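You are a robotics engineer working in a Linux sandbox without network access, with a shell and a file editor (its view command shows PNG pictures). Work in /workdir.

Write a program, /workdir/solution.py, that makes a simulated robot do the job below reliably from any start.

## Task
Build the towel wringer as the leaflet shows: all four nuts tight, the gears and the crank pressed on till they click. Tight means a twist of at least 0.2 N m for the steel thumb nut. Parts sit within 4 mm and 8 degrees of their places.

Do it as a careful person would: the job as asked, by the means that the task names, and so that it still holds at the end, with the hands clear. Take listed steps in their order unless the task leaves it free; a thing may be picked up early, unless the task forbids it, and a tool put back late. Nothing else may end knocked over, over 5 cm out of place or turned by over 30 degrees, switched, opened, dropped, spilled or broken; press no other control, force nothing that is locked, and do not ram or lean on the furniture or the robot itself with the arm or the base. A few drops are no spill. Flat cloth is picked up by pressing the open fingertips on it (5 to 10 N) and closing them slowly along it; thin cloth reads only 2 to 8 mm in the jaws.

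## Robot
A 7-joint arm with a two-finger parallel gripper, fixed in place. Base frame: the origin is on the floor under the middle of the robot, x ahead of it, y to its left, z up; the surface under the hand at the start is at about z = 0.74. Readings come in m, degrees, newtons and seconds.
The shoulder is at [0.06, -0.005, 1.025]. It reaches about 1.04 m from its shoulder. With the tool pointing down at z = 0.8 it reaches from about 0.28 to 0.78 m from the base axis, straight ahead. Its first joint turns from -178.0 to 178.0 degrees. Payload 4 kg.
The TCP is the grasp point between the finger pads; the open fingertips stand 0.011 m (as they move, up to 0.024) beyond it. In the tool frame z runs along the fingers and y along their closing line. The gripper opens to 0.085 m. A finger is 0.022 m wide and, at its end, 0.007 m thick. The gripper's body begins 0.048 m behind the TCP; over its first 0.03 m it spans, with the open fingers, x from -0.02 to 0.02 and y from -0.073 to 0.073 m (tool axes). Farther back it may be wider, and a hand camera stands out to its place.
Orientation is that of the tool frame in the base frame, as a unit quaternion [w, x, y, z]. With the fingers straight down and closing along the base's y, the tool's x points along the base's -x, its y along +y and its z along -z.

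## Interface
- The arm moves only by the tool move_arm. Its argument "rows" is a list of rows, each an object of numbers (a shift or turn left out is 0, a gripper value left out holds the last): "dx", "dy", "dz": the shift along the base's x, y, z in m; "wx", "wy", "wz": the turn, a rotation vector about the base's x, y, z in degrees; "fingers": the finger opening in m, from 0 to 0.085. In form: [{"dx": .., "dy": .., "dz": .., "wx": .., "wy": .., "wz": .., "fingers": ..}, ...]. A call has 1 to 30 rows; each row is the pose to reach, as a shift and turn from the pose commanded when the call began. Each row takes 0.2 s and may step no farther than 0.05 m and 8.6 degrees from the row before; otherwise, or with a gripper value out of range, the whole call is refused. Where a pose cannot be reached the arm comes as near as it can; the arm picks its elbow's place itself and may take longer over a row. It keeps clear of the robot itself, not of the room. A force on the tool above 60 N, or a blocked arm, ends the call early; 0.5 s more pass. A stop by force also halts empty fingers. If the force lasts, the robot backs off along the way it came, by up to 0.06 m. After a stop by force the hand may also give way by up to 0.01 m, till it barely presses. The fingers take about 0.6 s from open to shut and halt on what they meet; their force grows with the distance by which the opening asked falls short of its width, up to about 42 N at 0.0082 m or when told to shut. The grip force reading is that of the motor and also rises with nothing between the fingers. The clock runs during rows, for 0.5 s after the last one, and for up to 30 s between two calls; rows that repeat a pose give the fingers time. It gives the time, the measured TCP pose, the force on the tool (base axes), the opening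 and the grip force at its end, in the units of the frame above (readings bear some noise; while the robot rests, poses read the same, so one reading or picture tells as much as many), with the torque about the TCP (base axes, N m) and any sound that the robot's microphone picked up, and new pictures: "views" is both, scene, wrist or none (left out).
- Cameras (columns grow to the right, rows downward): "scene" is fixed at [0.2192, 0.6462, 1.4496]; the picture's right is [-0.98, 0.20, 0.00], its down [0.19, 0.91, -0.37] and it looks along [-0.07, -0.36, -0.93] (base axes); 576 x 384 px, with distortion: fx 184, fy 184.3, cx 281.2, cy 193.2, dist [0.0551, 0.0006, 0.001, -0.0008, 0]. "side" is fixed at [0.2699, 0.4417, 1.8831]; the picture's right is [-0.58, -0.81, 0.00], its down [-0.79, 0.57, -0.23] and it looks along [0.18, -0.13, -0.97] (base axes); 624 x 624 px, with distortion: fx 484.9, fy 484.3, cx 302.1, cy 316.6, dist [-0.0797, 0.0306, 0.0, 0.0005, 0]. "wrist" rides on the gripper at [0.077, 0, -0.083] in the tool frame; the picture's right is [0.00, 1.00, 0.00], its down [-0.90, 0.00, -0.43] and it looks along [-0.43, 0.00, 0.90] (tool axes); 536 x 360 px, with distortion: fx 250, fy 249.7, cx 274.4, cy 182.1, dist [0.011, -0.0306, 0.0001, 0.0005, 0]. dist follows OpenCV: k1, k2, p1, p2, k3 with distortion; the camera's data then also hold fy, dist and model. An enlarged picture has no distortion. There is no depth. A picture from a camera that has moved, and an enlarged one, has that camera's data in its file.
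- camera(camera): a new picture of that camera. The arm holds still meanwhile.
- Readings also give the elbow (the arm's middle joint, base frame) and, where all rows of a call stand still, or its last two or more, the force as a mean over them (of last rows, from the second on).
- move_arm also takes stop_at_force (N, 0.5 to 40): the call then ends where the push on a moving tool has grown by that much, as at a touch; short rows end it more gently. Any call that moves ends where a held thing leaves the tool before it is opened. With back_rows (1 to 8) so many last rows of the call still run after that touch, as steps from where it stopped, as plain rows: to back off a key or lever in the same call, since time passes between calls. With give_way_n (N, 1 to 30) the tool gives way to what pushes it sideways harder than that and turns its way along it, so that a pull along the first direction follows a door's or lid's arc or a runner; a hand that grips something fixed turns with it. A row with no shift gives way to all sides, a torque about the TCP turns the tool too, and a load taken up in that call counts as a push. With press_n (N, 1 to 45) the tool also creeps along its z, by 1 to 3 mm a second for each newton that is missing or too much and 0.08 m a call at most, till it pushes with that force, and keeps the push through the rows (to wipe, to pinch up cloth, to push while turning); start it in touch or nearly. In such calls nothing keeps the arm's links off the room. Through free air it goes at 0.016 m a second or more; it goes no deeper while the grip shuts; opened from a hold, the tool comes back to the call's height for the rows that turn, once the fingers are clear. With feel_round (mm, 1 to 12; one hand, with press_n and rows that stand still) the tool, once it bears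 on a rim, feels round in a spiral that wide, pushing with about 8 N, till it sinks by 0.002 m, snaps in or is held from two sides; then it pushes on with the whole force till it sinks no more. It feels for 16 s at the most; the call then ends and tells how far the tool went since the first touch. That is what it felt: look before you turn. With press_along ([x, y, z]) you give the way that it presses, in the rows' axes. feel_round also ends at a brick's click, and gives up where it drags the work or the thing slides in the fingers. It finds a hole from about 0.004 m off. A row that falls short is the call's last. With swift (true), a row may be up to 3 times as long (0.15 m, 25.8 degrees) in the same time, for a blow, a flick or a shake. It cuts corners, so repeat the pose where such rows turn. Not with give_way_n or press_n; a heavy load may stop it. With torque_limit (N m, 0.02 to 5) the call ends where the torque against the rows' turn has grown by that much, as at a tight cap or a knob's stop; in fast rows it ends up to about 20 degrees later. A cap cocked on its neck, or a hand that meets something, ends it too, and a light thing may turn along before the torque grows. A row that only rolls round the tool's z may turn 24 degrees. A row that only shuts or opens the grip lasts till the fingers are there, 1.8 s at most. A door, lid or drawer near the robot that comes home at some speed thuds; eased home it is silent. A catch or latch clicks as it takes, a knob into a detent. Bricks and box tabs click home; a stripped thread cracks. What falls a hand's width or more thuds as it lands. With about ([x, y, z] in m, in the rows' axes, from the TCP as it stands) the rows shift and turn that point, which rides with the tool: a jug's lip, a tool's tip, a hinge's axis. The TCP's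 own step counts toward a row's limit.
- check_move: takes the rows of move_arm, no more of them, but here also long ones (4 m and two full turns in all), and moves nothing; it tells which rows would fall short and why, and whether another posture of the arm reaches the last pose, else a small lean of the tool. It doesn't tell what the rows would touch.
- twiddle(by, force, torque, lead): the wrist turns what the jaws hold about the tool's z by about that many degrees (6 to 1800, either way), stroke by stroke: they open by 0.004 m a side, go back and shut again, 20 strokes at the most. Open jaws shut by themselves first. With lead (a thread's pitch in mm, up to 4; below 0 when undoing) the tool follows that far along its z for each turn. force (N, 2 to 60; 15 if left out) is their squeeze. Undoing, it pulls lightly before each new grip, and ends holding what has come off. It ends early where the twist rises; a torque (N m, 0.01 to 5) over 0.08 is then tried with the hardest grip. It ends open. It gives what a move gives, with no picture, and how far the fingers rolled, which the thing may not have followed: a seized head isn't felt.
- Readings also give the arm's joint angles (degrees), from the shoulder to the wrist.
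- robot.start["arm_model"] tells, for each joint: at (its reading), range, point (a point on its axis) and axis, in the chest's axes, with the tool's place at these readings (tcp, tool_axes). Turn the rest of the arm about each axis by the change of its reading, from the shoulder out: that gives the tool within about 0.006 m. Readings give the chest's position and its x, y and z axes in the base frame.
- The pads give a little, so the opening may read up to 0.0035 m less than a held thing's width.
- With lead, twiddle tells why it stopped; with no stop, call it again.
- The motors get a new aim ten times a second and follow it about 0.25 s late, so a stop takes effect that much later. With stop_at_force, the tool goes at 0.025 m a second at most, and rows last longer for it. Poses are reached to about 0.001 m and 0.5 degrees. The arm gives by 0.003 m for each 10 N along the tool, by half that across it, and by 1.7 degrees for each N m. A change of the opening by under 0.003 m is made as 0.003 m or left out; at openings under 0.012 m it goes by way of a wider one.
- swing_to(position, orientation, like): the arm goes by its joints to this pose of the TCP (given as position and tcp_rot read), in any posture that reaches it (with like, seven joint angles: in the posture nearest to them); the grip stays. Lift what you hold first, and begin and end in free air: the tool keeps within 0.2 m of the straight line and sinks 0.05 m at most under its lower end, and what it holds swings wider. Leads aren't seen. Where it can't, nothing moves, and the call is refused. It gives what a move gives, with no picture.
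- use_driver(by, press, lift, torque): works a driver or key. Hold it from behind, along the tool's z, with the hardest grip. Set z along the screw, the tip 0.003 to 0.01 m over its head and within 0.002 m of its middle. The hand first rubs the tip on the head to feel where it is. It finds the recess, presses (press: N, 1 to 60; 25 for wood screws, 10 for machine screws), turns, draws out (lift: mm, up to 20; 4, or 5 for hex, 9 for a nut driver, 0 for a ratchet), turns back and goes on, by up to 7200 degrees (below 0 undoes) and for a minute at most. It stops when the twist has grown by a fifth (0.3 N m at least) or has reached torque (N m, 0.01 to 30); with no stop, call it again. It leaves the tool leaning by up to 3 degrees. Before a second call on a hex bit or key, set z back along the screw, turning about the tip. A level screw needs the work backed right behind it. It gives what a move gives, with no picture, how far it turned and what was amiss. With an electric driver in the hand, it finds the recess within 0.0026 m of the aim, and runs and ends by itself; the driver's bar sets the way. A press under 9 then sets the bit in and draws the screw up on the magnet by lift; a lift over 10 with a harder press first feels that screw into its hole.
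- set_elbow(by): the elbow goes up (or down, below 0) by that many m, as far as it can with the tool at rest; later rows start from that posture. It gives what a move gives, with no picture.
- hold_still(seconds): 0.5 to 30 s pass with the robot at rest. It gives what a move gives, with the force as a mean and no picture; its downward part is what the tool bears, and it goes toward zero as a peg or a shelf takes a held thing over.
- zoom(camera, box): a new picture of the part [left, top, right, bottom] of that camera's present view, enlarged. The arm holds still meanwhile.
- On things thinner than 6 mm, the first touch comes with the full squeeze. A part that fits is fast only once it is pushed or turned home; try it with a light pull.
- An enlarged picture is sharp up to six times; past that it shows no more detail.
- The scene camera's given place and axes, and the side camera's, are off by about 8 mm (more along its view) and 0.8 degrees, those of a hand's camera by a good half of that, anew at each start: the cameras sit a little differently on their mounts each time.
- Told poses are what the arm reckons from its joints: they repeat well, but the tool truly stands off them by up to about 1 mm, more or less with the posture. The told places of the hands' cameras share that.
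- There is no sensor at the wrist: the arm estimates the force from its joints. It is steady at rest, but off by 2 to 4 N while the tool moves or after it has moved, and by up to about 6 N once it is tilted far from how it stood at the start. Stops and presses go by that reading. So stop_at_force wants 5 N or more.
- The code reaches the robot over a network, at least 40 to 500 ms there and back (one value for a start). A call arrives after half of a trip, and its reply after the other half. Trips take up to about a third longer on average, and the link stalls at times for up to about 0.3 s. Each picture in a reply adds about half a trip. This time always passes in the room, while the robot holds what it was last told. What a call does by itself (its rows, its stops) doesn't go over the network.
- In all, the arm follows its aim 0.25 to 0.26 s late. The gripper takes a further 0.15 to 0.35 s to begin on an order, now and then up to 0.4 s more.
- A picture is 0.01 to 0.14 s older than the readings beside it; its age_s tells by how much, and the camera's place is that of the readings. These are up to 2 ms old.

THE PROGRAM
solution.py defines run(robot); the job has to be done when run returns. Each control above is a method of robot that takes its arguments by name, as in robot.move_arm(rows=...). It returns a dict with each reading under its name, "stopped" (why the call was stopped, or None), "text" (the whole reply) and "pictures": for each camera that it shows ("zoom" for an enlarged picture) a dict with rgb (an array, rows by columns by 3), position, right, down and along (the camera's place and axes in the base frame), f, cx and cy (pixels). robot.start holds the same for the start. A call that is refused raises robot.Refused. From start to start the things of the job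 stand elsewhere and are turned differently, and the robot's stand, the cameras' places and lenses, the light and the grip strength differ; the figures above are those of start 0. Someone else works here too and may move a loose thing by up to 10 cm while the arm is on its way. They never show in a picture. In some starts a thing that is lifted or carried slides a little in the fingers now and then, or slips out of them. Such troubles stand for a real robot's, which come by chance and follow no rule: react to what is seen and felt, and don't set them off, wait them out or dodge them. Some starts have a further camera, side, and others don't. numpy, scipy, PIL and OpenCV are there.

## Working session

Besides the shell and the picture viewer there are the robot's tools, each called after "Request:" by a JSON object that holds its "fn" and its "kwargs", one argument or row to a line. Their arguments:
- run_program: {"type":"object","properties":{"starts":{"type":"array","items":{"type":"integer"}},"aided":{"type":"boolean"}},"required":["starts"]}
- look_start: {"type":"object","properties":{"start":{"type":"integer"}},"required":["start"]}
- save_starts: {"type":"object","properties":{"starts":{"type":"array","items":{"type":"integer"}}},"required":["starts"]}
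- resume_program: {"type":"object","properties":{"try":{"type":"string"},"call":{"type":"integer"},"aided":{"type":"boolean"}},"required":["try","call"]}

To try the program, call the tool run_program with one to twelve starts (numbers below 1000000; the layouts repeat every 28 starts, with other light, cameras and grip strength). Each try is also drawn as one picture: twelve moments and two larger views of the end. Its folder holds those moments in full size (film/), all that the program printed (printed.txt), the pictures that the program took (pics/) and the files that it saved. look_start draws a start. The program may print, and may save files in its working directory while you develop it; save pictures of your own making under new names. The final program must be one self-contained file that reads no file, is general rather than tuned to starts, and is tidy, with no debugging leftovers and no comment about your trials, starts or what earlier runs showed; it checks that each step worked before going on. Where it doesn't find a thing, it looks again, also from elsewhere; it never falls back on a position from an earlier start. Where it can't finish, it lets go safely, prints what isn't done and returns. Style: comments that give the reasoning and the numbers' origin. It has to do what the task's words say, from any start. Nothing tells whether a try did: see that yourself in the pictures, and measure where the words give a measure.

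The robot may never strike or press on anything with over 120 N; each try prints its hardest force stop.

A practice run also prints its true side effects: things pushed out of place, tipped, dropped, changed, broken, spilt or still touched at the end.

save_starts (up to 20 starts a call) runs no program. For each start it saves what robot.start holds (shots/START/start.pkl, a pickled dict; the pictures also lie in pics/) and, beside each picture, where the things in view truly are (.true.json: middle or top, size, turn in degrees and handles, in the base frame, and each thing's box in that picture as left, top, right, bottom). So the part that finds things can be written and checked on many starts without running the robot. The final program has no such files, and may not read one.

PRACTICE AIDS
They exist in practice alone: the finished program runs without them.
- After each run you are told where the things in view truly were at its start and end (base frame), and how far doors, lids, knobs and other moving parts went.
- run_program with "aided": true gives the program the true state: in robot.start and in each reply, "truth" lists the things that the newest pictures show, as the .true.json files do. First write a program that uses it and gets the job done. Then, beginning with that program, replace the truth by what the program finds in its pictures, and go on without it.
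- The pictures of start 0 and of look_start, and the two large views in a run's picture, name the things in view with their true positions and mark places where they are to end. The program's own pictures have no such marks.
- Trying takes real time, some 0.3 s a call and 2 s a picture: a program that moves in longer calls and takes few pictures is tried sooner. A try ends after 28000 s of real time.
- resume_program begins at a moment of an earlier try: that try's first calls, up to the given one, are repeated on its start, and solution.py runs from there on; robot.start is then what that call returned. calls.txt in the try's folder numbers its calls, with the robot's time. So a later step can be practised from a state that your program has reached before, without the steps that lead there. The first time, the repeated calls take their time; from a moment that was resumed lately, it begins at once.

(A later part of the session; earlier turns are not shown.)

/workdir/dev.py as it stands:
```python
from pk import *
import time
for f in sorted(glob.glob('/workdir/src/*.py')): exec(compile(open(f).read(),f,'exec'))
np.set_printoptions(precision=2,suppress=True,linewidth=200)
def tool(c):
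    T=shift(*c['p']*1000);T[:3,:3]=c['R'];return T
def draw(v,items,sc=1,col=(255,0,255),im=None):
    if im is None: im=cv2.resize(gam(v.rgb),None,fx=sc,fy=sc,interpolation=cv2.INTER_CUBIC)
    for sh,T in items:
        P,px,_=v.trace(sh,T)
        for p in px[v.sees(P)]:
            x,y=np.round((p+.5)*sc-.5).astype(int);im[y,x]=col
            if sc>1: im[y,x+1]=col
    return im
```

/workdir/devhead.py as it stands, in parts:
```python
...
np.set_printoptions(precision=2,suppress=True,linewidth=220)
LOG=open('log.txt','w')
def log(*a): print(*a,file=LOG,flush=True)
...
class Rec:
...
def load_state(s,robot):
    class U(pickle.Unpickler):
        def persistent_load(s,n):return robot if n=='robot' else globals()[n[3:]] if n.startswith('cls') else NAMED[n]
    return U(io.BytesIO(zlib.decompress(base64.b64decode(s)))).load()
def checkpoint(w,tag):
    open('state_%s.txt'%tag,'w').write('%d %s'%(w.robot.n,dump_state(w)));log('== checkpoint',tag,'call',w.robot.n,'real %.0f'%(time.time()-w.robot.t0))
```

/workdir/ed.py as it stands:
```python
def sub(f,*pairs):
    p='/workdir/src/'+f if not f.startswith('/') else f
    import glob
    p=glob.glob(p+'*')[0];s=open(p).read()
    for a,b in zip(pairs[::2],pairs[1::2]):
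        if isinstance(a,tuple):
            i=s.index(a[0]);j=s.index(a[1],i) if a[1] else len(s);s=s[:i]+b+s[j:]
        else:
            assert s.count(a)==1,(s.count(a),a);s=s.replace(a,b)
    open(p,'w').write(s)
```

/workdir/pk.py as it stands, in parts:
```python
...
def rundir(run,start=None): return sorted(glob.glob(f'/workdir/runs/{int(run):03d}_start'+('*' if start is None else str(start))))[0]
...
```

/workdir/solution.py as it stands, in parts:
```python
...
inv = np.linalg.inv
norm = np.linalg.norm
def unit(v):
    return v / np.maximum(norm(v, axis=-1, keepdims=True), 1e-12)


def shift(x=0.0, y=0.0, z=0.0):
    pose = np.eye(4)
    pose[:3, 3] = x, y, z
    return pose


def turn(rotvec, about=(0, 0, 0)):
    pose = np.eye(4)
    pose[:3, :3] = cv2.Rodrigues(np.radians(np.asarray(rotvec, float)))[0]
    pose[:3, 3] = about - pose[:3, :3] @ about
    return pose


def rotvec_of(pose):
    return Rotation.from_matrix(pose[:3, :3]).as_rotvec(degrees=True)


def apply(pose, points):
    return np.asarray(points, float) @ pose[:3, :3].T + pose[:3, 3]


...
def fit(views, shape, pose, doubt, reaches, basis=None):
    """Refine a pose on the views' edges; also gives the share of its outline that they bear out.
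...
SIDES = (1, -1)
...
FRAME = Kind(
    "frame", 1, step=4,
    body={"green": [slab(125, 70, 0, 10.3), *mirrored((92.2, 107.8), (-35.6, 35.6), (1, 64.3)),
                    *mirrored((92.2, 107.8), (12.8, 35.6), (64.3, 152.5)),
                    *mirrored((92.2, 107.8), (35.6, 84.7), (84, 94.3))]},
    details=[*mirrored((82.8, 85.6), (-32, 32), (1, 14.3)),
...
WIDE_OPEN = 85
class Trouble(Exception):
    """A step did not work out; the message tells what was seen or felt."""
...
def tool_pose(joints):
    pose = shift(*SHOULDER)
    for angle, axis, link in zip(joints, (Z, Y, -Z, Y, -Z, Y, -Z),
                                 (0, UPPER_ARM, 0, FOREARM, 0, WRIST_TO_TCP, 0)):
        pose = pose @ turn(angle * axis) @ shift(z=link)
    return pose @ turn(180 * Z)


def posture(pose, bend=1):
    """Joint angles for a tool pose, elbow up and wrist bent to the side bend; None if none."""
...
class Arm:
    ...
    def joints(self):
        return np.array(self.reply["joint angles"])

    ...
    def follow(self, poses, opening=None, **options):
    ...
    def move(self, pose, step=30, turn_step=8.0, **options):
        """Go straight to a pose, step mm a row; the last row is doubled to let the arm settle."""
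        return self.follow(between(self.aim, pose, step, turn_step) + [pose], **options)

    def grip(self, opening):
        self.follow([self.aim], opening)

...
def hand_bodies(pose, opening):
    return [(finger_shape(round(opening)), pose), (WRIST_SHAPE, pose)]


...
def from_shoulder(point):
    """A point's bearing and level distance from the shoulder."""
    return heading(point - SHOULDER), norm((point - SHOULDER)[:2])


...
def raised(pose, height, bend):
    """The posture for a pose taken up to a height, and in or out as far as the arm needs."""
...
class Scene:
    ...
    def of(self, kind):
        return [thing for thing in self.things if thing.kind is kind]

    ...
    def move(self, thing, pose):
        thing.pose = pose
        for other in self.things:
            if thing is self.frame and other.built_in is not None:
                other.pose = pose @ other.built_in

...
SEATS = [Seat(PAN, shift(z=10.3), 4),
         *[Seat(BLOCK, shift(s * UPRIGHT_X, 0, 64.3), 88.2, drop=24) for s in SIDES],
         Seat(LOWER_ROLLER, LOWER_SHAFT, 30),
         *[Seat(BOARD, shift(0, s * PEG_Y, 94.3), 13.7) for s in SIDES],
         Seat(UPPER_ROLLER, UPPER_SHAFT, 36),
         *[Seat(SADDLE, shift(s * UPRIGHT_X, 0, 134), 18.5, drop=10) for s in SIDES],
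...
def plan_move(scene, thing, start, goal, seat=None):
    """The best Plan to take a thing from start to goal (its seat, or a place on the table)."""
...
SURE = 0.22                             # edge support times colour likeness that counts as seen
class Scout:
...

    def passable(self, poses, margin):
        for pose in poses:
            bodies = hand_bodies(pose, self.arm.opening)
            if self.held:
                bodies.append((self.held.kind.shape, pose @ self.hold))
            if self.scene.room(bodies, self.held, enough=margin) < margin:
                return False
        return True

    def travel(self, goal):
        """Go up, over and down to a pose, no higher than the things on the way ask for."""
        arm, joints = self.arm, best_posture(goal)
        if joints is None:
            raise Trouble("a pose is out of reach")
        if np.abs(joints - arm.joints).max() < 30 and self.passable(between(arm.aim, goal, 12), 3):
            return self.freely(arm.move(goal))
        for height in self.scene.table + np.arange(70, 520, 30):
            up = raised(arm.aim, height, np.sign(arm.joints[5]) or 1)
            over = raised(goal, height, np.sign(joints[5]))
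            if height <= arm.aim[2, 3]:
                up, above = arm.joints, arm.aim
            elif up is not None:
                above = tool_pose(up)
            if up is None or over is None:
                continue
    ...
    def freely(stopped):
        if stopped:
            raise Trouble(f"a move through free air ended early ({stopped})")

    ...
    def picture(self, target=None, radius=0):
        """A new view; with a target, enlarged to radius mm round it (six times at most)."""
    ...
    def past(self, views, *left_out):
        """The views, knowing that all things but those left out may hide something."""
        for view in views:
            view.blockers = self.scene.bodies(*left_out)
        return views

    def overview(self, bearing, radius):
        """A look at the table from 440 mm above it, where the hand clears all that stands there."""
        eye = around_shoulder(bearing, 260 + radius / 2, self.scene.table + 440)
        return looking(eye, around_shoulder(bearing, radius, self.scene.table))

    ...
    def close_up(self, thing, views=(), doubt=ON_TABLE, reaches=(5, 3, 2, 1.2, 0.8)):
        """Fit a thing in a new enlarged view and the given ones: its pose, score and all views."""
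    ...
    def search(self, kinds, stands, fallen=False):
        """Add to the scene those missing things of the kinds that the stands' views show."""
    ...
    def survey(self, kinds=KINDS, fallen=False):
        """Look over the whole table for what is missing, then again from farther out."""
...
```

```bash
cd /workdir && cat > src/h_work.py <<'E'


# ---------------------------------------------------------------------------------------------
# Handling the parts.
# ---------------------------------------------------------------------------------------------

TOUCH = 7       # N; the force reading is off by up to 4 N while the arm moves


class Fitter(Scout):
    """Takes the parts and builds them in, checking each by eye and by feel."""

    def reach(self, pose, step=10):
        """Go to a pose as exactly as the arm can: it stops on a grid of 1 mm and 0.5 degrees."""
        arm = self.arm
        self.freely(arm.move(pose, step, 4))
        miss, twist = (pose - arm.pose)[:3, 3], rotvec_of(pose @ inv(arm.pose))
        log("reach miss", miss, twist)
        if np.abs(miss).max() > 0.6 or np.abs(twist).max() > 0.35:
            better = (shift(*np.round(miss)) @ turn(np.round(2 * twist) / 2, arm.aim[:3, 3])
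                      @ arm.aim)
            # A step of 1 mm falls short unless it comes at the end of a longer one.
            self.freely(arm.follow([better @ shift(z=-3), better, better]))
            arm.aim = pose
            log("   then", (pose - arm.pose)[:3, 3], rotvec_of(pose @ inv(arm.pose)))

    def feel(self, way, step, force=TOUCH):
        """Shift the tool by way, step mm a row, or till it touches; gives the mm left to go."""
        arm = self.arm
        end, left = arm.pose[:3, 3] + way, norm(way)
        for _ in range(3):
            before, stopped = left, arm.move(shift(*left * unit(way)) @ arm.aim, step,
                                             stop_at_force=force)
            left = (end - arm.pose[:3, 3]) @ unit(way)
            # The reading's drift can stop it too; only a real touch does so twice in one place.
            if not stopped or before - left < 1.5 or left < 2.5:
                break
            step = 1
        log("feel", way, "left %.1f" % left)
        return left

    def find_again(self, thing):
        """Look for a thing that is not where it was: nearby first, then all over the table."""
        scene, kind = self.scene, thing.kind
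        bearing, radius = from_shoulder(thing.centre)
        stands = []
        for aside in (8, -8):
            self.travel(self.overview(bearing + aside, np.clip(radius - 40, 400, 720)))
            self.arm.grip(WIDE_OPEN)
            stands.append((self.arm.pose, self.picture()))
        scene.things.remove(thing)
        self.search([kind], stands, fallen=True)
        self.survey([kind], fallen=True)

    def take(self, thing, plan):
        """Look closely at a thing from two sides, grip it as planned and lift it."""
        arm, grasp = self.arm, plan.grasp
        start, play, _ = plan.pick
        local = inv(thing.pose) @ start @ grasp.pose
        opening, views = grasp.width + play, []
        asides = [thing.pose @ local @ shift(*aside) for aside in (
            (-100, 0, -80), (-60, 0, -120), (0, 70, -110), (0, -70, -110), (60, 0, -110))]
        asides = [pose for pose in asides
                  if posture(pose) is not None and self.passable([pose], 15)][:1]
        for stand in asides + [thing.pose @ local @ shift(z=-55)]:
            self.travel(stand, opening)
            pose, score, views = self.close_up(thing, views, (4, 4, 1, 0.3, 0.3, 5))
            if score < SURE or norm((pose - thing.pose)[:3, 3]) > 6:
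                self.find_again(thing)
                raise Trouble("it was no longer where it had been seen")
            thing.pose = pose
        tool = thing.pose @ local
        self.reach(tool @ shift(z=-35))
        if self.feel(35 * tool[:3, 2], 4) > 2.5:
            arm.move(tool @ shift(z=-55), 10)
            raise Trouble("the fingers met something on their way to it")
        # The jaws centre it and square it up; along their faces it stays where it lay.
        off = apply(inv(arm.pose) @ thing.pose, grasp.point) - apply(inv(grasp.pose), grasp.point)
        self.held, self.grasp, self.hold = thing, grasp, shift(*off * (1, 0, 1)) @ inv(grasp.pose)
        arm.grip(0)
        log("gripped", thing.kind.name, arm.opening, off)
        self.check_grip()
        self.feel(8 * Z, 2, 20)
        above = raised(arm.aim, arm.aim[2, 3] + 30, np.sign(arm.joints[5]))
        arm.move(tool @ shift(z=-55) if above is None else tool_pose(above), 8)
        self.check_grip()
        self.measure_hold(self.views_of_hold())

    def check_grip(self):
        if not -5 < self.arm.opening - self.grasp.width < 3:
            raise Trouble(f"the fingers read {self.arm.opening:.0f} mm, not {self.grasp.width:.0f}")

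    def views_of_hold(self):
        """Views of the held thing and what is round it: of a long thing, also of its one end."""
        shape, pose = self.held.kind.shape, self.arm.pose @ self.hold
        if shape.radius < 70:
            return [self.picture(apply(pose, shape.centre), max(38, shape.radius + 5))]
        ends = apply(self.hold, np.outer(SIDES, 0.8 * shape.half * (shape.half > 70)))
        return [self.picture(), self.picture(apply(self.arm.pose, ends[np.argmax(ends[:, 0])]), 38)]

    def measure_hold(self, views):
        thing, tool = self.held, self.arm.pose
        basis = tool @ shift(*apply(self.hold, self.grasp.point))
        self.past(views, thing)
        loose, s = fit(views, thing.kind.shape, tool @ self.hold, (3, 1, 3, 2, 5, 2), (2, 1.2, 0.8, 0.6), basis)
        d = inv(basis) @ loose @ inv(tool @ self.hold) @ basis
        log("hold loose", d[:3, 3], rotvec_of(d), "%.2f" % s)
        pose, support = fit(views, thing.kind.shape, tool @ self.hold, (1, 0.5, 0.2, 0.5, 1, 0.5),
                            (2, 1.2, 0.8, 0.6), basis)
        d = inv(basis) @ pose @ inv(tool @ self.hold) @ basis
        log("hold tight", d[:3, 3], rotvec_of(d), "%.2f" % support)
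        self.hold, thing.pose = inv(tool) @ pose, pose

    def measure_frame(self, views, near):
        """Refine the frame's pose, above all near a point."""
        frame = self.scene.frame
        pose, support = fit(self.past(views, frame), FRAME.shape, frame.pose,
                            (1.5, 1.5, 0.5, 0.03, 0.03, 0.3), (2.5, 1.5, 1, 0.7), shift(*near))
        d = shift(*-near) @ pose @ inv(frame.pose) @ shift(*near)
        log("frame", d[:3, 3], rotvec_of(d), "%.2f" % support)
        self.scene.move(frame, pose)

    def let_go(self, play, way):
        self.arm.grip(self.grasp.width + play)
        self.held.pose, self.held = self.arm.pose @ self.hold, None
        self.feel(way, 5, 15)

    def build_in(self, seat):
        scene, arm = self.scene, self.arm
        plans = [(plan_move(scene, thing, thing.pose, scene.frame.pose @ seat.pose, seat), thing)
                 for thing in scene.of(seat.kind) if thing.built_in is None]
        plan, thing = min([item for item in plans if item[0]], key=lambda item: item[0].cost)
        goal, play, drop = plan.place
        log("plan", seat.kind.name, "%.1f" % plan.cost, thing.centre, plan.grasp.pose[:3, 3], plan.grasp.pose[:3, 2], plan.pick[1], drop)
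        home = inv(scene.frame.pose) @ goal
        self.take(thing, plan)

        def tool_at(height):
            return scene.frame.pose @ shift(*height * seat.out) @ home @ inv(self.hold)

        def height():
            return (inv(scene.frame.pose) @ arm.pose @ self.hold - home)[:3, 3] @ seat.out

        def show(tag):
            d = inv(scene.frame.pose) @ arm.pose @ self.hold
            log(tag, (d - home)[:3, 3], rotvec_of(d @ inv(home)))

        self.travel(tool_at(seat.entry + 30))
        for above in (12, 4):
            self.reach(tool_at(seat.entry + above))
            views = self.views_of_hold()
            self.measure_hold(views)
            self.measure_frame(views, thing.centre)
            show("hover")
        self.reach(tool_at(seat.entry + 3))
        show("start")
        out = scene.frame.pose[:3, :3] @ seat.out
        if self.feel(-8 * out, 1) > 2.5:
            show("caught")
            arm.follow([arm.aim] * 3, press_n=8, feel_round=3, press_along=(-out).tolist())
            log(arm.reply["text"][-300:])
            show("felt")
        if height() > drop + 5:
            self.feel((drop + 4 - height()) * out, 3)
        self.feel((drop - (0 if drop else 1.5) - height()) * out, 1)
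        show("down")
        self.finish(seat, show)
        self.let_go(play, out * 45)
        thing.pose = scene.frame.pose @ home
        pose, score, views = self.close_up(thing, (), (1, 1, 2, 1, 1, 1), (3, 2, 1.2, 0.8))
        thing.built_in = home

    def finish(self, seat, show):
        pass
E
python - <<'E'
from ed import *
sub('g_','''    def passable(self, poses, margin):
        for pose in poses:
            bodies = hand_bodies(pose, self.arm.opening)''','''    def passable(self, poses, margin):
        for pose in poses:
            bodies = hand_bodies(pose, self.arm.opening)''',
"def travel(self, goal):","def travel(self, goal, opening=None):",
'''            raise Trouble("a pose is out of reach")
''','''            raise Trouble("a pose is out of reach")
        if opening is not None and abs(opening - arm.opening) > 1.5:
            arm.grip(opening)
''')
E
cat > res.py <<'E'
import sys,glob
# usage: res.py run start tag  -> builds solution.py that resumes there
d=glob.glob('/workdir/runs/%03d_start%s*'%(int(sys.argv[1]),sys.argv[2]))[0]
n,s=open(d+'/state_%s.txt'%sys.argv[3]).read().split()
src=''.join(open(f).read() for f in sorted(glob.glob('/workdir/src/*.py'))+['/workdir/devhead.py'])
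src+='\nSTATE=%r\ndef resume(robot):\n    robot=Rec(robot);robot.n=%s;w=load_state(STATE,robot);w.__class__=globals().get("Dev",Fitter);return w\n'%(s,n)+open('/workdir/rbody.py').read()
open('/workdir/solution.py','w').write(src);compile(src,'s','exec');print(d.split('/')[-1],n)
E
cat > rbody.py <<'E'
def run(robot):
    w=resume(robot)
    try:
        for i in range(0,4):
            w.build_in(SEATS[i]);checkpoint(w,'s%d'%i)
    except Exception: log(traceback.format_exc())
E
cat >> dev.py <<'E'
exec(open('/workdir/devhead.py').read().replace("open('log.txt','w')","sys.stdout"))
def state(run,start,tag): return load_state(open(rundir(run,start)+'/state_%s.txt'%tag).read().split()[1],None)
E
cat > t.py <<'E'
from dev import *
w=state(12,26,'survey');sc=w.scene
for seat in SEATS:
    t=time.time()
    P=[(plan_move(sc,th,th.pose,sc.frame.pose@seat.pose,seat),th) for th in sc.of(seat.kind) if th.built_in is None]
    ok=[p for p in P if p[0]]
    p,th=min(ok,key=lambda i:i[0].cost) if ok else P[0]
    print(seat.kind.name,len(ok),len(P),'%.1fs'%(time.time()-t),p and ('%.1f'%p.cost,p.grasp.pose[:3,3],p.grasp.pose[:3,2],p.pick[1],p.place[2]))
    th.built_in=seat.pose;th.pose=sc.frame.pose@seat.pose
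E
python t.py; python res.py 12 26 survey
```

```text
drip pan 1 1 0.5s ('2.5', array([ 8.74,  0.  , 28.21]), array([ 0.34,  0.  , -0.94]), 14, 0)
bearing block 2 2 0.7s ('1.5', array([ 0.  ,  0.  , 39.05]), array([ 0.,  0., -1.]), 14, 16)
bearing block 1 1 0.3s ('1.9', array([ 0.  ,  0.  , 39.05]), array([ 0.,  0., -1.]), 14, 16)
lower roller 1 1 0.3s ('0.9', array([-14.8 ,   0.  ,   0.39]), array([0.98, 0.  , 0.17]), 14, 0)
feed board 2 2 1.6s ('0.5', array([ 2.44,  0.  , 17.82]), array([-0.17,  0.  , -0.98]), 14, 0)
feed board 1 1 0.8s ('0.4', array([ 2.44,  0.  , 17.82]), array([-0.17,  0.  , -0.98]), 14, 0)
upper roller 1 1 0.3s ('0.9', array([-14.8 ,   0.  ,  -2.61]), array([0.98, 0.  , 0.17]), 14, 0)
pressure saddle 2 2 0.2s ('0.8', array([ 0.  ,  0.  , 31.35]), array([ 0.,  0., -1.]), 14, 8)
pressure saddle 1 1 0.1s ('1.3', array([ 0.  ,  0.  , 31.35]), array([ 0.,  0., -1.]), 14, 8)
spring 2 2 0.7s ('0.3', array([ 0.  ,  0.  , 34.25]), array([ 0.,  0., -1.]), 14, 0)
spring 1 1 0.5s ('0.6', array([ 0.  , -5.5 , 33.52]), array([ 0.  ,  0.26, -0.97]), 14, 0)
bridge 1 1 0.1s ('0.3', array([ 2.68,  0.  , 19.2 ]), array([-0.17,  0.  , -0.98]), 14, 0)
thumb nut 3 4 0.2s ('0.2', array([ 0.  ,  0.  , 28.21]), array([ 0.,  0., -1.]), 14, 0)
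thumb nut 2 3 0.1s ('0.2', array([ 0.  ,  0.  , 28.21]), array([ 0.,  0., -1.]), 14, 0)
thumb nut 1 2 0.1s ('0.4', array([ 0.  ,  0.  , 28.21]), array([ 0.,  0., -1.]), 14, 0)
thumb nut 0 1 0.0s None
gear 2 2 4.3s ('4.7', array([  0.  , -12.94,  27.41]), array([ 0.  ,  0.5 , -0.87]), 14, 0)
gear 1 1 1.7s ('5.6', array([  0.  , -12.94,  27.41]), array([ 0.  ,  0.5 , -0.87]), 14, 0)
crank 1 1 0.0s ('8.8', array([ 0.  , 20.  , 29.55]), array([ 0.  , -0.87, -0.5 ]), 14, 0)
012_start26 89
```

```bash
cd /workdir && ls && wc -l src/*.py && cat src/a_geom.py src/b_view.py
```

```text
ba.py
base0.py
body.py
dev.py
devhead.py
ed.py
fitframe.py
fitparts.py
log.txt
ls_truth.py
m.jpg
m.png
m1.jpg
m56_1.npy
m56_2.npy
mk.sh
mont.py
pics
pk.py
rbody.py
res.py
runs
shots
solution.py
src
start0
t.py
top0.jpg
top1.jpg
topv.py
  176 src/a_geom.py
  258 src/b_view.py
  227 src/c_parts.py
  160 src/d_arm.py
   92 src/e_scene.py
  151 src/f_grasp.py
  209 src/g_look.py
  174 src/h_work.py
 1447 total
import itertools
from collections import namedtuple
from functools import cached_property, lru_cache

import cv2
import numpy as np
from scipy import ndimage
from scipy.spatial.transform import Rotation

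# ---------------------------------------------------------------------------------------------
# Geometry. Lengths are in mm, angles in degrees, poses are 4 x 4 matrices.
# ---------------------------------------------------------------------------------------------

X, Y, Z = np.eye(3)
inv = np.linalg.inv
norm = np.linalg.norm


def unit(v):
    return v / np.maximum(norm(v, axis=-1, keepdims=True), 1e-12)


def shift(x=0.0, y=0.0, z=0.0):
    pose = np.eye(4)
    pose[:3, 3] = x, y, z
    return pose


def turn(rotvec, about=(0, 0, 0)):
    pose = np.eye(4)
    pose[:3, :3] = cv2.Rodrigues(np.radians(np.asarray(rotvec, float)))[0]
    pose[:3, 3] = about - pose[:3, :3] @ about
    return pose


def rotvec_of(pose):
    return Rotation.from_matrix(pose[:3, :3]).as_rotvec(degrees=True)


def apply(pose, points):
    return np.asarray(points, float) @ pose[:3, :3].T + pose[:3, 3]


def from_axes(x, y, z, origin):
    u, _, vt = np.linalg.svd(np.column_stack([x, y, z]))
    pose = shift(*origin)
    pose[:3, :3] = u @ vt
    return pose


def heading(v):
    return np.degrees(np.arctan2(v[1], v[0]))


def wrap(angle, period=360):
    return (angle + period / 2) % period - period / 2


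def angle_between(a, b):
    return np.degrees(np.arccos(np.clip(unit(a) @ unit(b), -1, 1)))


def across(v):
    """Two unit vectors at right angles to v (or to each row of v) and to each other."""
    a = unit(np.cross(v, np.eye(3)[np.argmin(np.abs(v), axis=-1)]))
    return a, np.cross(unit(v), a)


class Box:
    """A cuboid between the given x, y and z limits."""

    def __init__(self, xs, ys, zs):
        self.low, self.high = np.sort(np.array([xs, ys, zs], float)).T
        self.planes = np.column_stack([np.r_[np.eye(3), -np.eye(3)], np.r_[self.high, -self.low]])
        self.corners = np.array(list(itertools.product(*zip(self.low, self.high))))

    def edges(self, step):
        for a, b in itertools.combinations(self.corners, 2):
            if np.count_nonzero(a != b) == 1:
                yield line(a, b, step)

    def limbs(self, eye, step):
        return []


class Rod:
    """A cylinder or cut cone from point a to point b."""

    def __init__(self, a, b, radius, end_radius=None):
        self.a, self.b = np.array(a, float), np.array(b, float)
        self.ra, self.rb = radius, radius if end_radius is None else end_radius
        self.axis = unit(self.b - self.a)
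        self.slope = (self.ra - self.rb) / norm(self.b - self.a)
        # For hiding and touching it counts as the inscribed twelve-sided prism.
        out = ring((0, 0, 0), self.axis, 1, np.inf)[0]
        sides = unit(out + self.slope * self.axis)
        reach = np.sum(sides * (self.a + out * self.ra * np.cos(np.pi / 12)), axis=1)
        self.planes = np.r_[np.column_stack([sides, reach]),
                            [np.r_[self.axis, self.axis @ self.b]],
                            [np.r_[-self.axis, -self.axis @ self.a]]]
        self.corners = np.r_[self.a + out * self.ra, self.b + out * self.rb]

    def edges(self, step):
        return [ring(self.a, self.axis, self.ra, step), ring(self.b, self.axis, self.rb, step)]

    def limbs(self, eye, step):
        """The two lines along which the sight from eye grazes the mantle."""
        along = (eye - self.a) @ self.axis
        side = eye - self.a - along * self.axis
        cos = (self.ra - self.slope * along) / max(norm(side), 1e-6)
        if abs(cos) > 0.95:
            return []
        outs = [cos * unit(side) + sign * np.sqrt(1 - cos ** 2) * np.cross(self.axis, unit(side))
                for sign in (1, -1)]
        return [line(self.a + out * self.ra, self.b + out * self.rb, step) for out in outs]


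def line(a, b, step):
    """Points about step apart on a straight edge, and its direction at each."""
    count = max(1, round(norm(b - a) / step))
    return a + np.outer((np.arange(count) + 0.5) / count, b - a), np.tile(unit(b - a), (count, 1))


def ring(centre, axis, radius, step):
    """Points about step apart on a circle (twelve at least), and its direction at each."""
    u, v = across(np.asarray(axis, float))
    angles = np.linspace(0, 2 * np.pi, max(12, round(2 * np.pi * radius / step)), endpoint=False)
    out = np.outer(np.cos(angles), u) + np.outer(np.sin(angles), v)
    return centre + radius * out, np.cross(axis, out)


class Shape:
    """A rigid thing: a union of convex solids, and the rims (centre, axis, radius) of its holes."""

    def __init__(self, solids, rims=(), step=2.0):
        self.solids, self.step = solids, step
        self.corners = np.vstack([s.corners for s in solids])
        self.centre = (self.corners.min(0) + self.corners.max(0)) / 2
        self.half = self.corners.max(0) - self.centre
        self.radius = norm(self.corners - self.centre, axis=1).max()
        self.planes = np.vstack([s.planes for s in solids])
        self.first_plane = np.cumsum([0] + [len(s.planes) for s in solids[:-1]])
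        points, tangents = map(np.vstack, zip(*[e for s in solids for e in s.edges(step)]))
        # Where half of a small circle round an edge is solid, it is only a seam in a flat face;
        # where all of it is, the edge is buried.
        u, v = across(tangents)
        solid = sum(self.distance(points + 0.2 * (np.cos(a) * u + np.sin(a) * v)) < 0
                    for a in (np.arange(8) + 0.5) * np.pi / 4)
        real = (solid != 4) & (solid != 8)
        pieces = [(points[real], tangents[real])] + [ring(*rim, step / 2) for rim in rims]
        self.points, self.tangents = map(np.vstack, zip(*pieces))
        self.feelers = np.vstack([self.corners, points[real][::max(1, int(4 / step))]])

    def distance(self, points):
        """A lower bound on each point's distance from the shape; below 0 inside."""
        heights = points @ self.planes[:, :3].T - self.planes[:, 3]
        return np.maximum.reduceat(heights, self.first_plane, axis=1).min(axis=1)

    def hides(self, eye, points, grow=-0.1):
        """Which of the sight lines from eye to the points pass through the (grown) shape."""
        sights = unit(points - eye)
        if norm(np.cross(sights, self.centre - eye), axis=1).min() > self.radius + 2 * grow:
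            return np.zeros(len(points), bool)
        room = self.planes[:, 3] + grow - self.planes[:, :3] @ eye
        rate = (points - eye) @ self.planes[:, :3].T
        cut = room / np.where(np.abs(rate) < 1e-9, 1e-9, rate)
        enter = np.maximum.reduceat(np.where(rate <= -1e-9, cut, 0), self.first_plane, axis=1)
        leave = np.minimum.reduceat(np.where(rate > -1e-9, cut, 1), self.first_plane, axis=1)
        return (np.maximum(enter, 0) < np.minimum(leave, 1)).any(axis=1)

    def outline(self, eye):
        """The edge points and their directions that show from eye, all in the shape's axes."""
        limbs = [limb for s in self.solids for limb in s.limbs(eye, self.step)]
        points, tangents = map(np.vstack, zip((self.points, self.tangents), *limbs))
        shown = ~self.hides(eye, points)
        return points[shown], tangents[shown]


# ---------------------------------------------------------------------------------------------
# Pictures, and fitting shapes to their edges.
# ---------------------------------------------------------------------------------------------

# Each material's log(red / green) and log(blue / green), less those of the grey table, and the
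# spread about that. Taken against the table, they hold in light of any colour.
HUES = {"green": (-0.35, -0.13, 0.09), "blue": (-0.14, 0.30, 0.09), "wood": (0.17, -0.32, 0.09),
        "brass": (0.32, -0.80, 0.25), "red": (0.75, -0.05, 0.17), "brown": (0.45, -0.30, 0.13),
        "grey": (-0.01, 0.04, 0.13)}


class View:
    """A picture without distortion, and its camera.

    mount corrects the told place of the camera, in its own axes; white is the table's colour.
    """

    def __init__(self, picture, mount, white):
        self.rgb, self.white = np.ascontiguousarray(picture["rgb"], np.uint8), white
        self.size = np.array(self.rgb.shape[1::-1])
        self.told = from_axes(picture["right"], picture["down"], picture["along"],
                              1000 * np.asarray(picture["position"]))
        self.pose = self.told @ mount
        self.focal = np.array([picture["f"], picture.get("fy", picture["f"])])
        # The told centre counts from the corner of the first pixel, arrays from its middle.
        self.middle = np.array([picture["cx"], picture["cy"]]) - 0.5
        if np.any(picture.get("dist", 0)):
            lens = np.vstack([np.column_stack([np.diag(self.focal), self.middle]), Z])
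            maps = cv2.initUndistortRectifyMap(lens, np.array(picture["dist"], float), None, lens,
                                               self.rgb.shape[1::-1], cv2.CV_32FC1)
            self.rgb = cv2.remap(self.rgb, *maps, cv2.INTER_CUBIC, borderMode=cv2.BORDER_REPLICATE)
        self.hand = []          # (shape, pose) of the fingers and of what they hold
        self.blockers = []      # (shape, pose) of whatever else may hide things
        self.paints = {}

    @property
    def eye(self):
        return self.pose[:3, 3]

    @cached_property
    def halved(self):
        """This view at half the size, in which large things are found sooner."""
        (f, fy), (cx, cy) = self.focal / 2, (self.middle + 0.5) / 2
        picture = dict(zip(("right", "down", "along"), self.pose[:3].T), f=f, fy=fy, cx=cx, cy=cy,
                       rgb=cv2.resize(self.rgb, None, fx=0.5, fy=0.5, interpolation=cv2.INTER_AREA),
                       position=self.eye / 1000)
        return View(picture, np.eye(4), self.white)

    @cached_property
    def tones(self):
        """Brightness and two colour differences; the root evens out edges in light and shade."""
        mix = np.float32([[1 / 3, 1 / 3, 1 / 3], [0.8, -0.8, 0], [0.4, 0.4, -0.8]])
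        return 22 * np.sqrt(cv2.GaussianBlur(self.rgb.astype(np.float32), (0, 0), 0.8) + 10) @ mix.T

    @cached_property
    def grain(self):
        """The edge strength that the camera's noise alone gives."""
        rows = self.tones[::12]
        return 0.75 * np.median(norm(rows[:, 2:] - rows[:, :-2], axis=2))

    @cached_property
    def edge_maps(self):
        """For normals at 0, 22.5, ... degrees: how clear (0-1) an edge lies within a pixel."""
        down, right = np.gradient(self.tones, axis=(0, 1))
        slopes = [norm(np.float32(np.cos(a)) * right + np.float32(np.sin(a)) * down, axis=2)
                  for a in np.arange(8) * np.pi / 8]
        maps = []
        for k, slope in enumerate(slopes):
            crest = (slope / (cv2.dilate(slope, np.ones((3, 3))) + 1e-6)) ** 3
            strength = np.maximum(slope - 1.5 * slopes[k - 4] - self.grain, 0)
            maps.append(cv2.dilate(crest * strength / (strength + 1.5), np.ones((3, 3))))
        return np.stack(maps)

    def paint(self, name):
        """How much (0-1) each pixel looks like a material."""
        if name not in self.paints:
            rgb = np.log(cv2.GaussianBlur(self.rgb / self.white, (0, 0), 0.7) + 0.02)
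            *hue, spread = HUES.get(name, HUES["grey"])
            seen = rgb[..., ::2] - rgb[..., 1:2]
            depth = np.clip(seen @ hue / np.dot(hue, hue), 0.7, 1.6)    # paler in glare
            like = np.exp(-0.5 * (norm(seen - depth[..., None] * hue, axis=2) / spread) ** 3)
            if name == "print":
                like = np.clip(cv2.blur(self.edge_maps.max(0), (31, 31)) * 3 - 0.3, 0, 1)
            elif name not in HUES:
                # Colourless things differ from the table round them in brightness alone.
                span = self.focal[0] * (0.05 if name == "hole" else 0.6)
                small = cv2.resize(self.rgb, None, fx=min(1, 25 / span), fy=min(1, 25 / span),
                                   interpolation=cv2.INTER_AREA)
                around = cv2.resize(cv2.medianBlur(small, int(min(span, 25)) | 1), tuple(self.size))
                bright = np.mean(rgb - np.log(around / self.white + 0.02), axis=2)
                like = {"white": like * np.clip(bright / 0.15, 0, 1),
                        "black": np.sqrt(like) * np.clip(-bright / 0.25 - 1, 0, 1),
                        "hole": np.clip(-bright / 0.25 - 0.2, 0, 1)}[name]
            self.paints[name] = like.astype(np.float32)
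        return self.paints[name]

    def project(self, points):
        local = (np.asarray(points, float) - self.eye) @ self.pose[:3, :3]
        return self.middle + self.focal * local[..., :2] / np.maximum(local[..., 2:], 1.0)

    def on_level(self, pixels, height):
        xy = (np.reshape(pixels, (-1, 2)) - self.middle) / self.focal
        rays = np.column_stack([xy, np.ones(len(xy))]) @ self.pose[:3, :3].T
        return self.eye + rays * ((height - self.eye[2]) / np.minimum(rays[:, 2:], -1e-3))

    def scale(self, point):
        """Pixels per mm at a point."""
        return self.focal[0] / max((point - self.eye) @ self.pose[:3, 2], 50)

    def covers(self, pixels, margin=0):
        return np.all((pixels >= margin) & (pixels <= self.size - 1 - margin), axis=-1)

    def sees(self, points, margin=4):
        """Which points are in the picture and not behind a blocker."""
        seen = self.covers(self.project(points), margin)
        for shape, pose in self.hand + self.blockers:
            if seen.any():
                back = inv(pose)
                seen[seen] = ~shape.hides(apply(back, self.eye), apply(back, points[seen]), 1.0)
        return seen

    def silhouette(self, bodies):
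        """A mask of the pixels that show any of the (shape, pose) bodies."""
        mask = np.zeros(self.rgb.shape[:2], np.uint8)
        for shape, pose in bodies:
            for solid in shape.solids:
                corners = self.project(apply(pose, solid.corners)).clip(-2e4, 2e4)
                cv2.fillConvexPoly(mask, cv2.convexHull(corners.round().astype(np.int32)), 1)
        return cv2.dilate(mask, np.ones((3, 3))) > 0

    def trace(self, shape, pose):
        """The shape's edge points that show here: in the room, as pixels, and their normals."""
        points, tangents = shape.outline(apply(inv(pose), self.eye))
        points, tangents = apply(pose, points), tangents @ pose[:3, :3].T
        end_on = np.abs(np.sum(tangents * unit(points - self.eye), axis=1)) > 0.97
        points, tangents = points[~end_on], tangents[~end_on]
        pixels = self.project(points)
        return points, pixels, unit(self.project(points + tangents) - pixels)[:, ::-1] * (1, -1)

    def find_edges(self, pixels, normals, reach):
        """The offsets of the three best edges along each normal, and how clear each is (0-1)."""
        steps = np.arange(-reach - 2, reach + 3)[None, :, None]
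        profile = 0
        for side in (-1.5, 0, 1.5):
            at = (pixels + side * normals[:, ::-1] * (1, -1))[:, None] + steps * normals[:, None]
            profile = profile + cv2.remap(self.tones, at.astype(np.float32), None,
                                          cv2.INTER_LINEAR, borderMode=cv2.BORDER_REPLICATE)
        strength = norm(profile[:, 2:] - profile[:, :-2], axis=2) / 6
        left, mid, right = strength[:, :-2], strength[:, 1:-1], strength[:, 2:]
        peaks = np.where((mid >= left) & (mid > right), np.maximum(mid - self.grain, 0), 0)
        offsets = np.arange(-reach, reach + 1) + np.clip(
            0.5 * (right - left) / np.maximum(2 * mid - left - right, 1e-6), -0.5, 0.5)
        best = np.argsort(-peaks, axis=1)[:, :3]
        peaks = np.take_along_axis(peaks, best, 1)
        clear = peaks / (peaks + 1.5) * np.sqrt(peaks / np.maximum(peaks[:, :1], 1e-6))
        return np.take_along_axis(offsets, best, 1), clear


class Match:
    """The edges that a view shows within reach (mm) of a shape's outline."""

    def __init__(self, view, shape, pose, reach):
        points, pixels, normals = view.trace(shape, pose)
        seen = view.sees(points)
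        self.view, self.points, self.shown = view, points[seen], seen.mean()
        if seen.any():
            self.slopes = np.column_stack([
                np.sum((view.project(self.points + 0.1 * axis) - pixels[seen]) * normals[seen], 1)
                for axis in (X, Y, Z)]) * 10
            self.reach = max(2.5, reach * view.scale(self.points.mean(0)))
            self.offsets, self.clear = view.find_edges(pixels[seen], normals[seen],
                                                       int(np.ceil(self.reach)))

    def rates(self, basis):
        """How many pixels each point moves for a mm along, or a degree about, the basis' axes."""
        slopes = self.slopes @ basis[:3, :3]
        return np.hstack([slopes, np.radians(np.cross(apply(inv(basis), self.points), slopes))])

    def pull(self, moved, width):
        """Where the edges draw points that have moved so far, and with what weight.

        Edges beyond about width * reach count as other things'. Neighbouring points share their
        errors, so a whole outline is weighed like 40 points.
        """
        spread = width * self.reach
        near = self.clear * np.exp(-0.5 * ((self.offsets - moved[:, None]) / spread) ** 2) + 1e-9
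        total = near.sum(1)
        weight = total / (total + 0.5) / spread ** 2 * 40 / (len(total) + 40)
        return (near * self.offsets).sum(1) / total, weight

    def support(self):
        """For each point, how clear (0-1) an edge lies on it."""
        return np.max(self.clear * np.exp(-0.5 * (self.offsets / (0.35 * self.reach)) ** 2), axis=1)


def matches_of(views, shape, pose, reach):
    found = [Match(view, shape, pose, reach) for view in views]
    return [match for match in found if len(match.points)]


def settle(matches, rates, doubt, so_far):
    """The step of some unknowns that lays the outlines on the edges; doubt is their prior."""
    step = np.zeros(len(doubt))
    for width in (0.7, 0.5, 0.4, 0.3, 0.3, 0.25):
        normal, right = np.diag(1 / np.square(doubt)), -so_far / np.square(doubt)
        for match, rate in zip(matches, rates):
            goal, weight = match.pull(rate @ step, width)
            normal += rate.T @ (rate * weight[:, None])
            right += rate.T @ (goal * weight)
        step = np.linalg.solve(normal, right)
    return step


def motion(step):
    return shift(*step[:3]) @ turn(step[3:])


def fit(views, shape, pose, doubt, reaches, basis=None):
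    """Refine a pose on the views' edges; also gives the share of its outline that they bear out.

    doubt tells by how much it may be off, along and about the axes of basis (by default the
    room's axes at its middle); reaches tells how far edges are sought in each round.
    """
    basis = shift(*apply(pose, shape.centre)) if basis is None else basis
    local, moved = inv(basis) @ pose, np.zeros(6)
    for reach in reaches:
        matches = matches_of(views, shape, pose, reach)
        here = basis @ shift(*moved[:3])
        moved = moved + settle(matches, [m.rates(here) for m in matches], doubt, moved)
        pose = basis @ motion(moved) @ local
    support = [m.support() for m in matches_of(views, shape, pose, 1.2)]
    return pose, sum(s.sum() for s in support) / (sum(len(s) for s in support) + 10)


def calibrate(views, shape, pose, pads, pad_views):
    """The camera's mount, and the pose of a thing that stands level, from views all round it.

    Those fix the mount's turn well and its shift less well. The shift counts against the fingers,
    so (view, tool pose) pairs that show their pads are given the greater weight.
    """
    # The mount is said to be off by about 5 mm (more along the view) and 0.5 degrees.
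    doubt = np.array([6, 6, 12, 0.6, 0.6, 0.6, 20, 20, 3, 0.03, 0.03, 5])
    start, moved = pose, np.zeros(12)
    for reach in (16, 12, 8, 6, 4, 3, 2, 1.5, 1, 1, 1):
        matches = matches_of(views, shape, pose, reach)
        rates = [np.hstack([-m.rates(m.view.pose), m.rates(start @ shift(*moved[6:9]))])
                 for m in matches]
        for view, tool in pad_views if reach <= 4 else ():
            for match in 4 * matches_of([view], pads, tool, reach / 2):
                matches.append(match)
                rates.append(np.pad(-match.rates(view.pose), ((0, 0), (0, 6))))
        moved = moved + settle(matches, rates, doubt, moved)
        mount, pose = motion(moved[:6]), start @ motion(moved[6:])
        for view in views + [view for view, _ in pad_views]:
            view.pose = view.told @ mount
    return mount, pose
```

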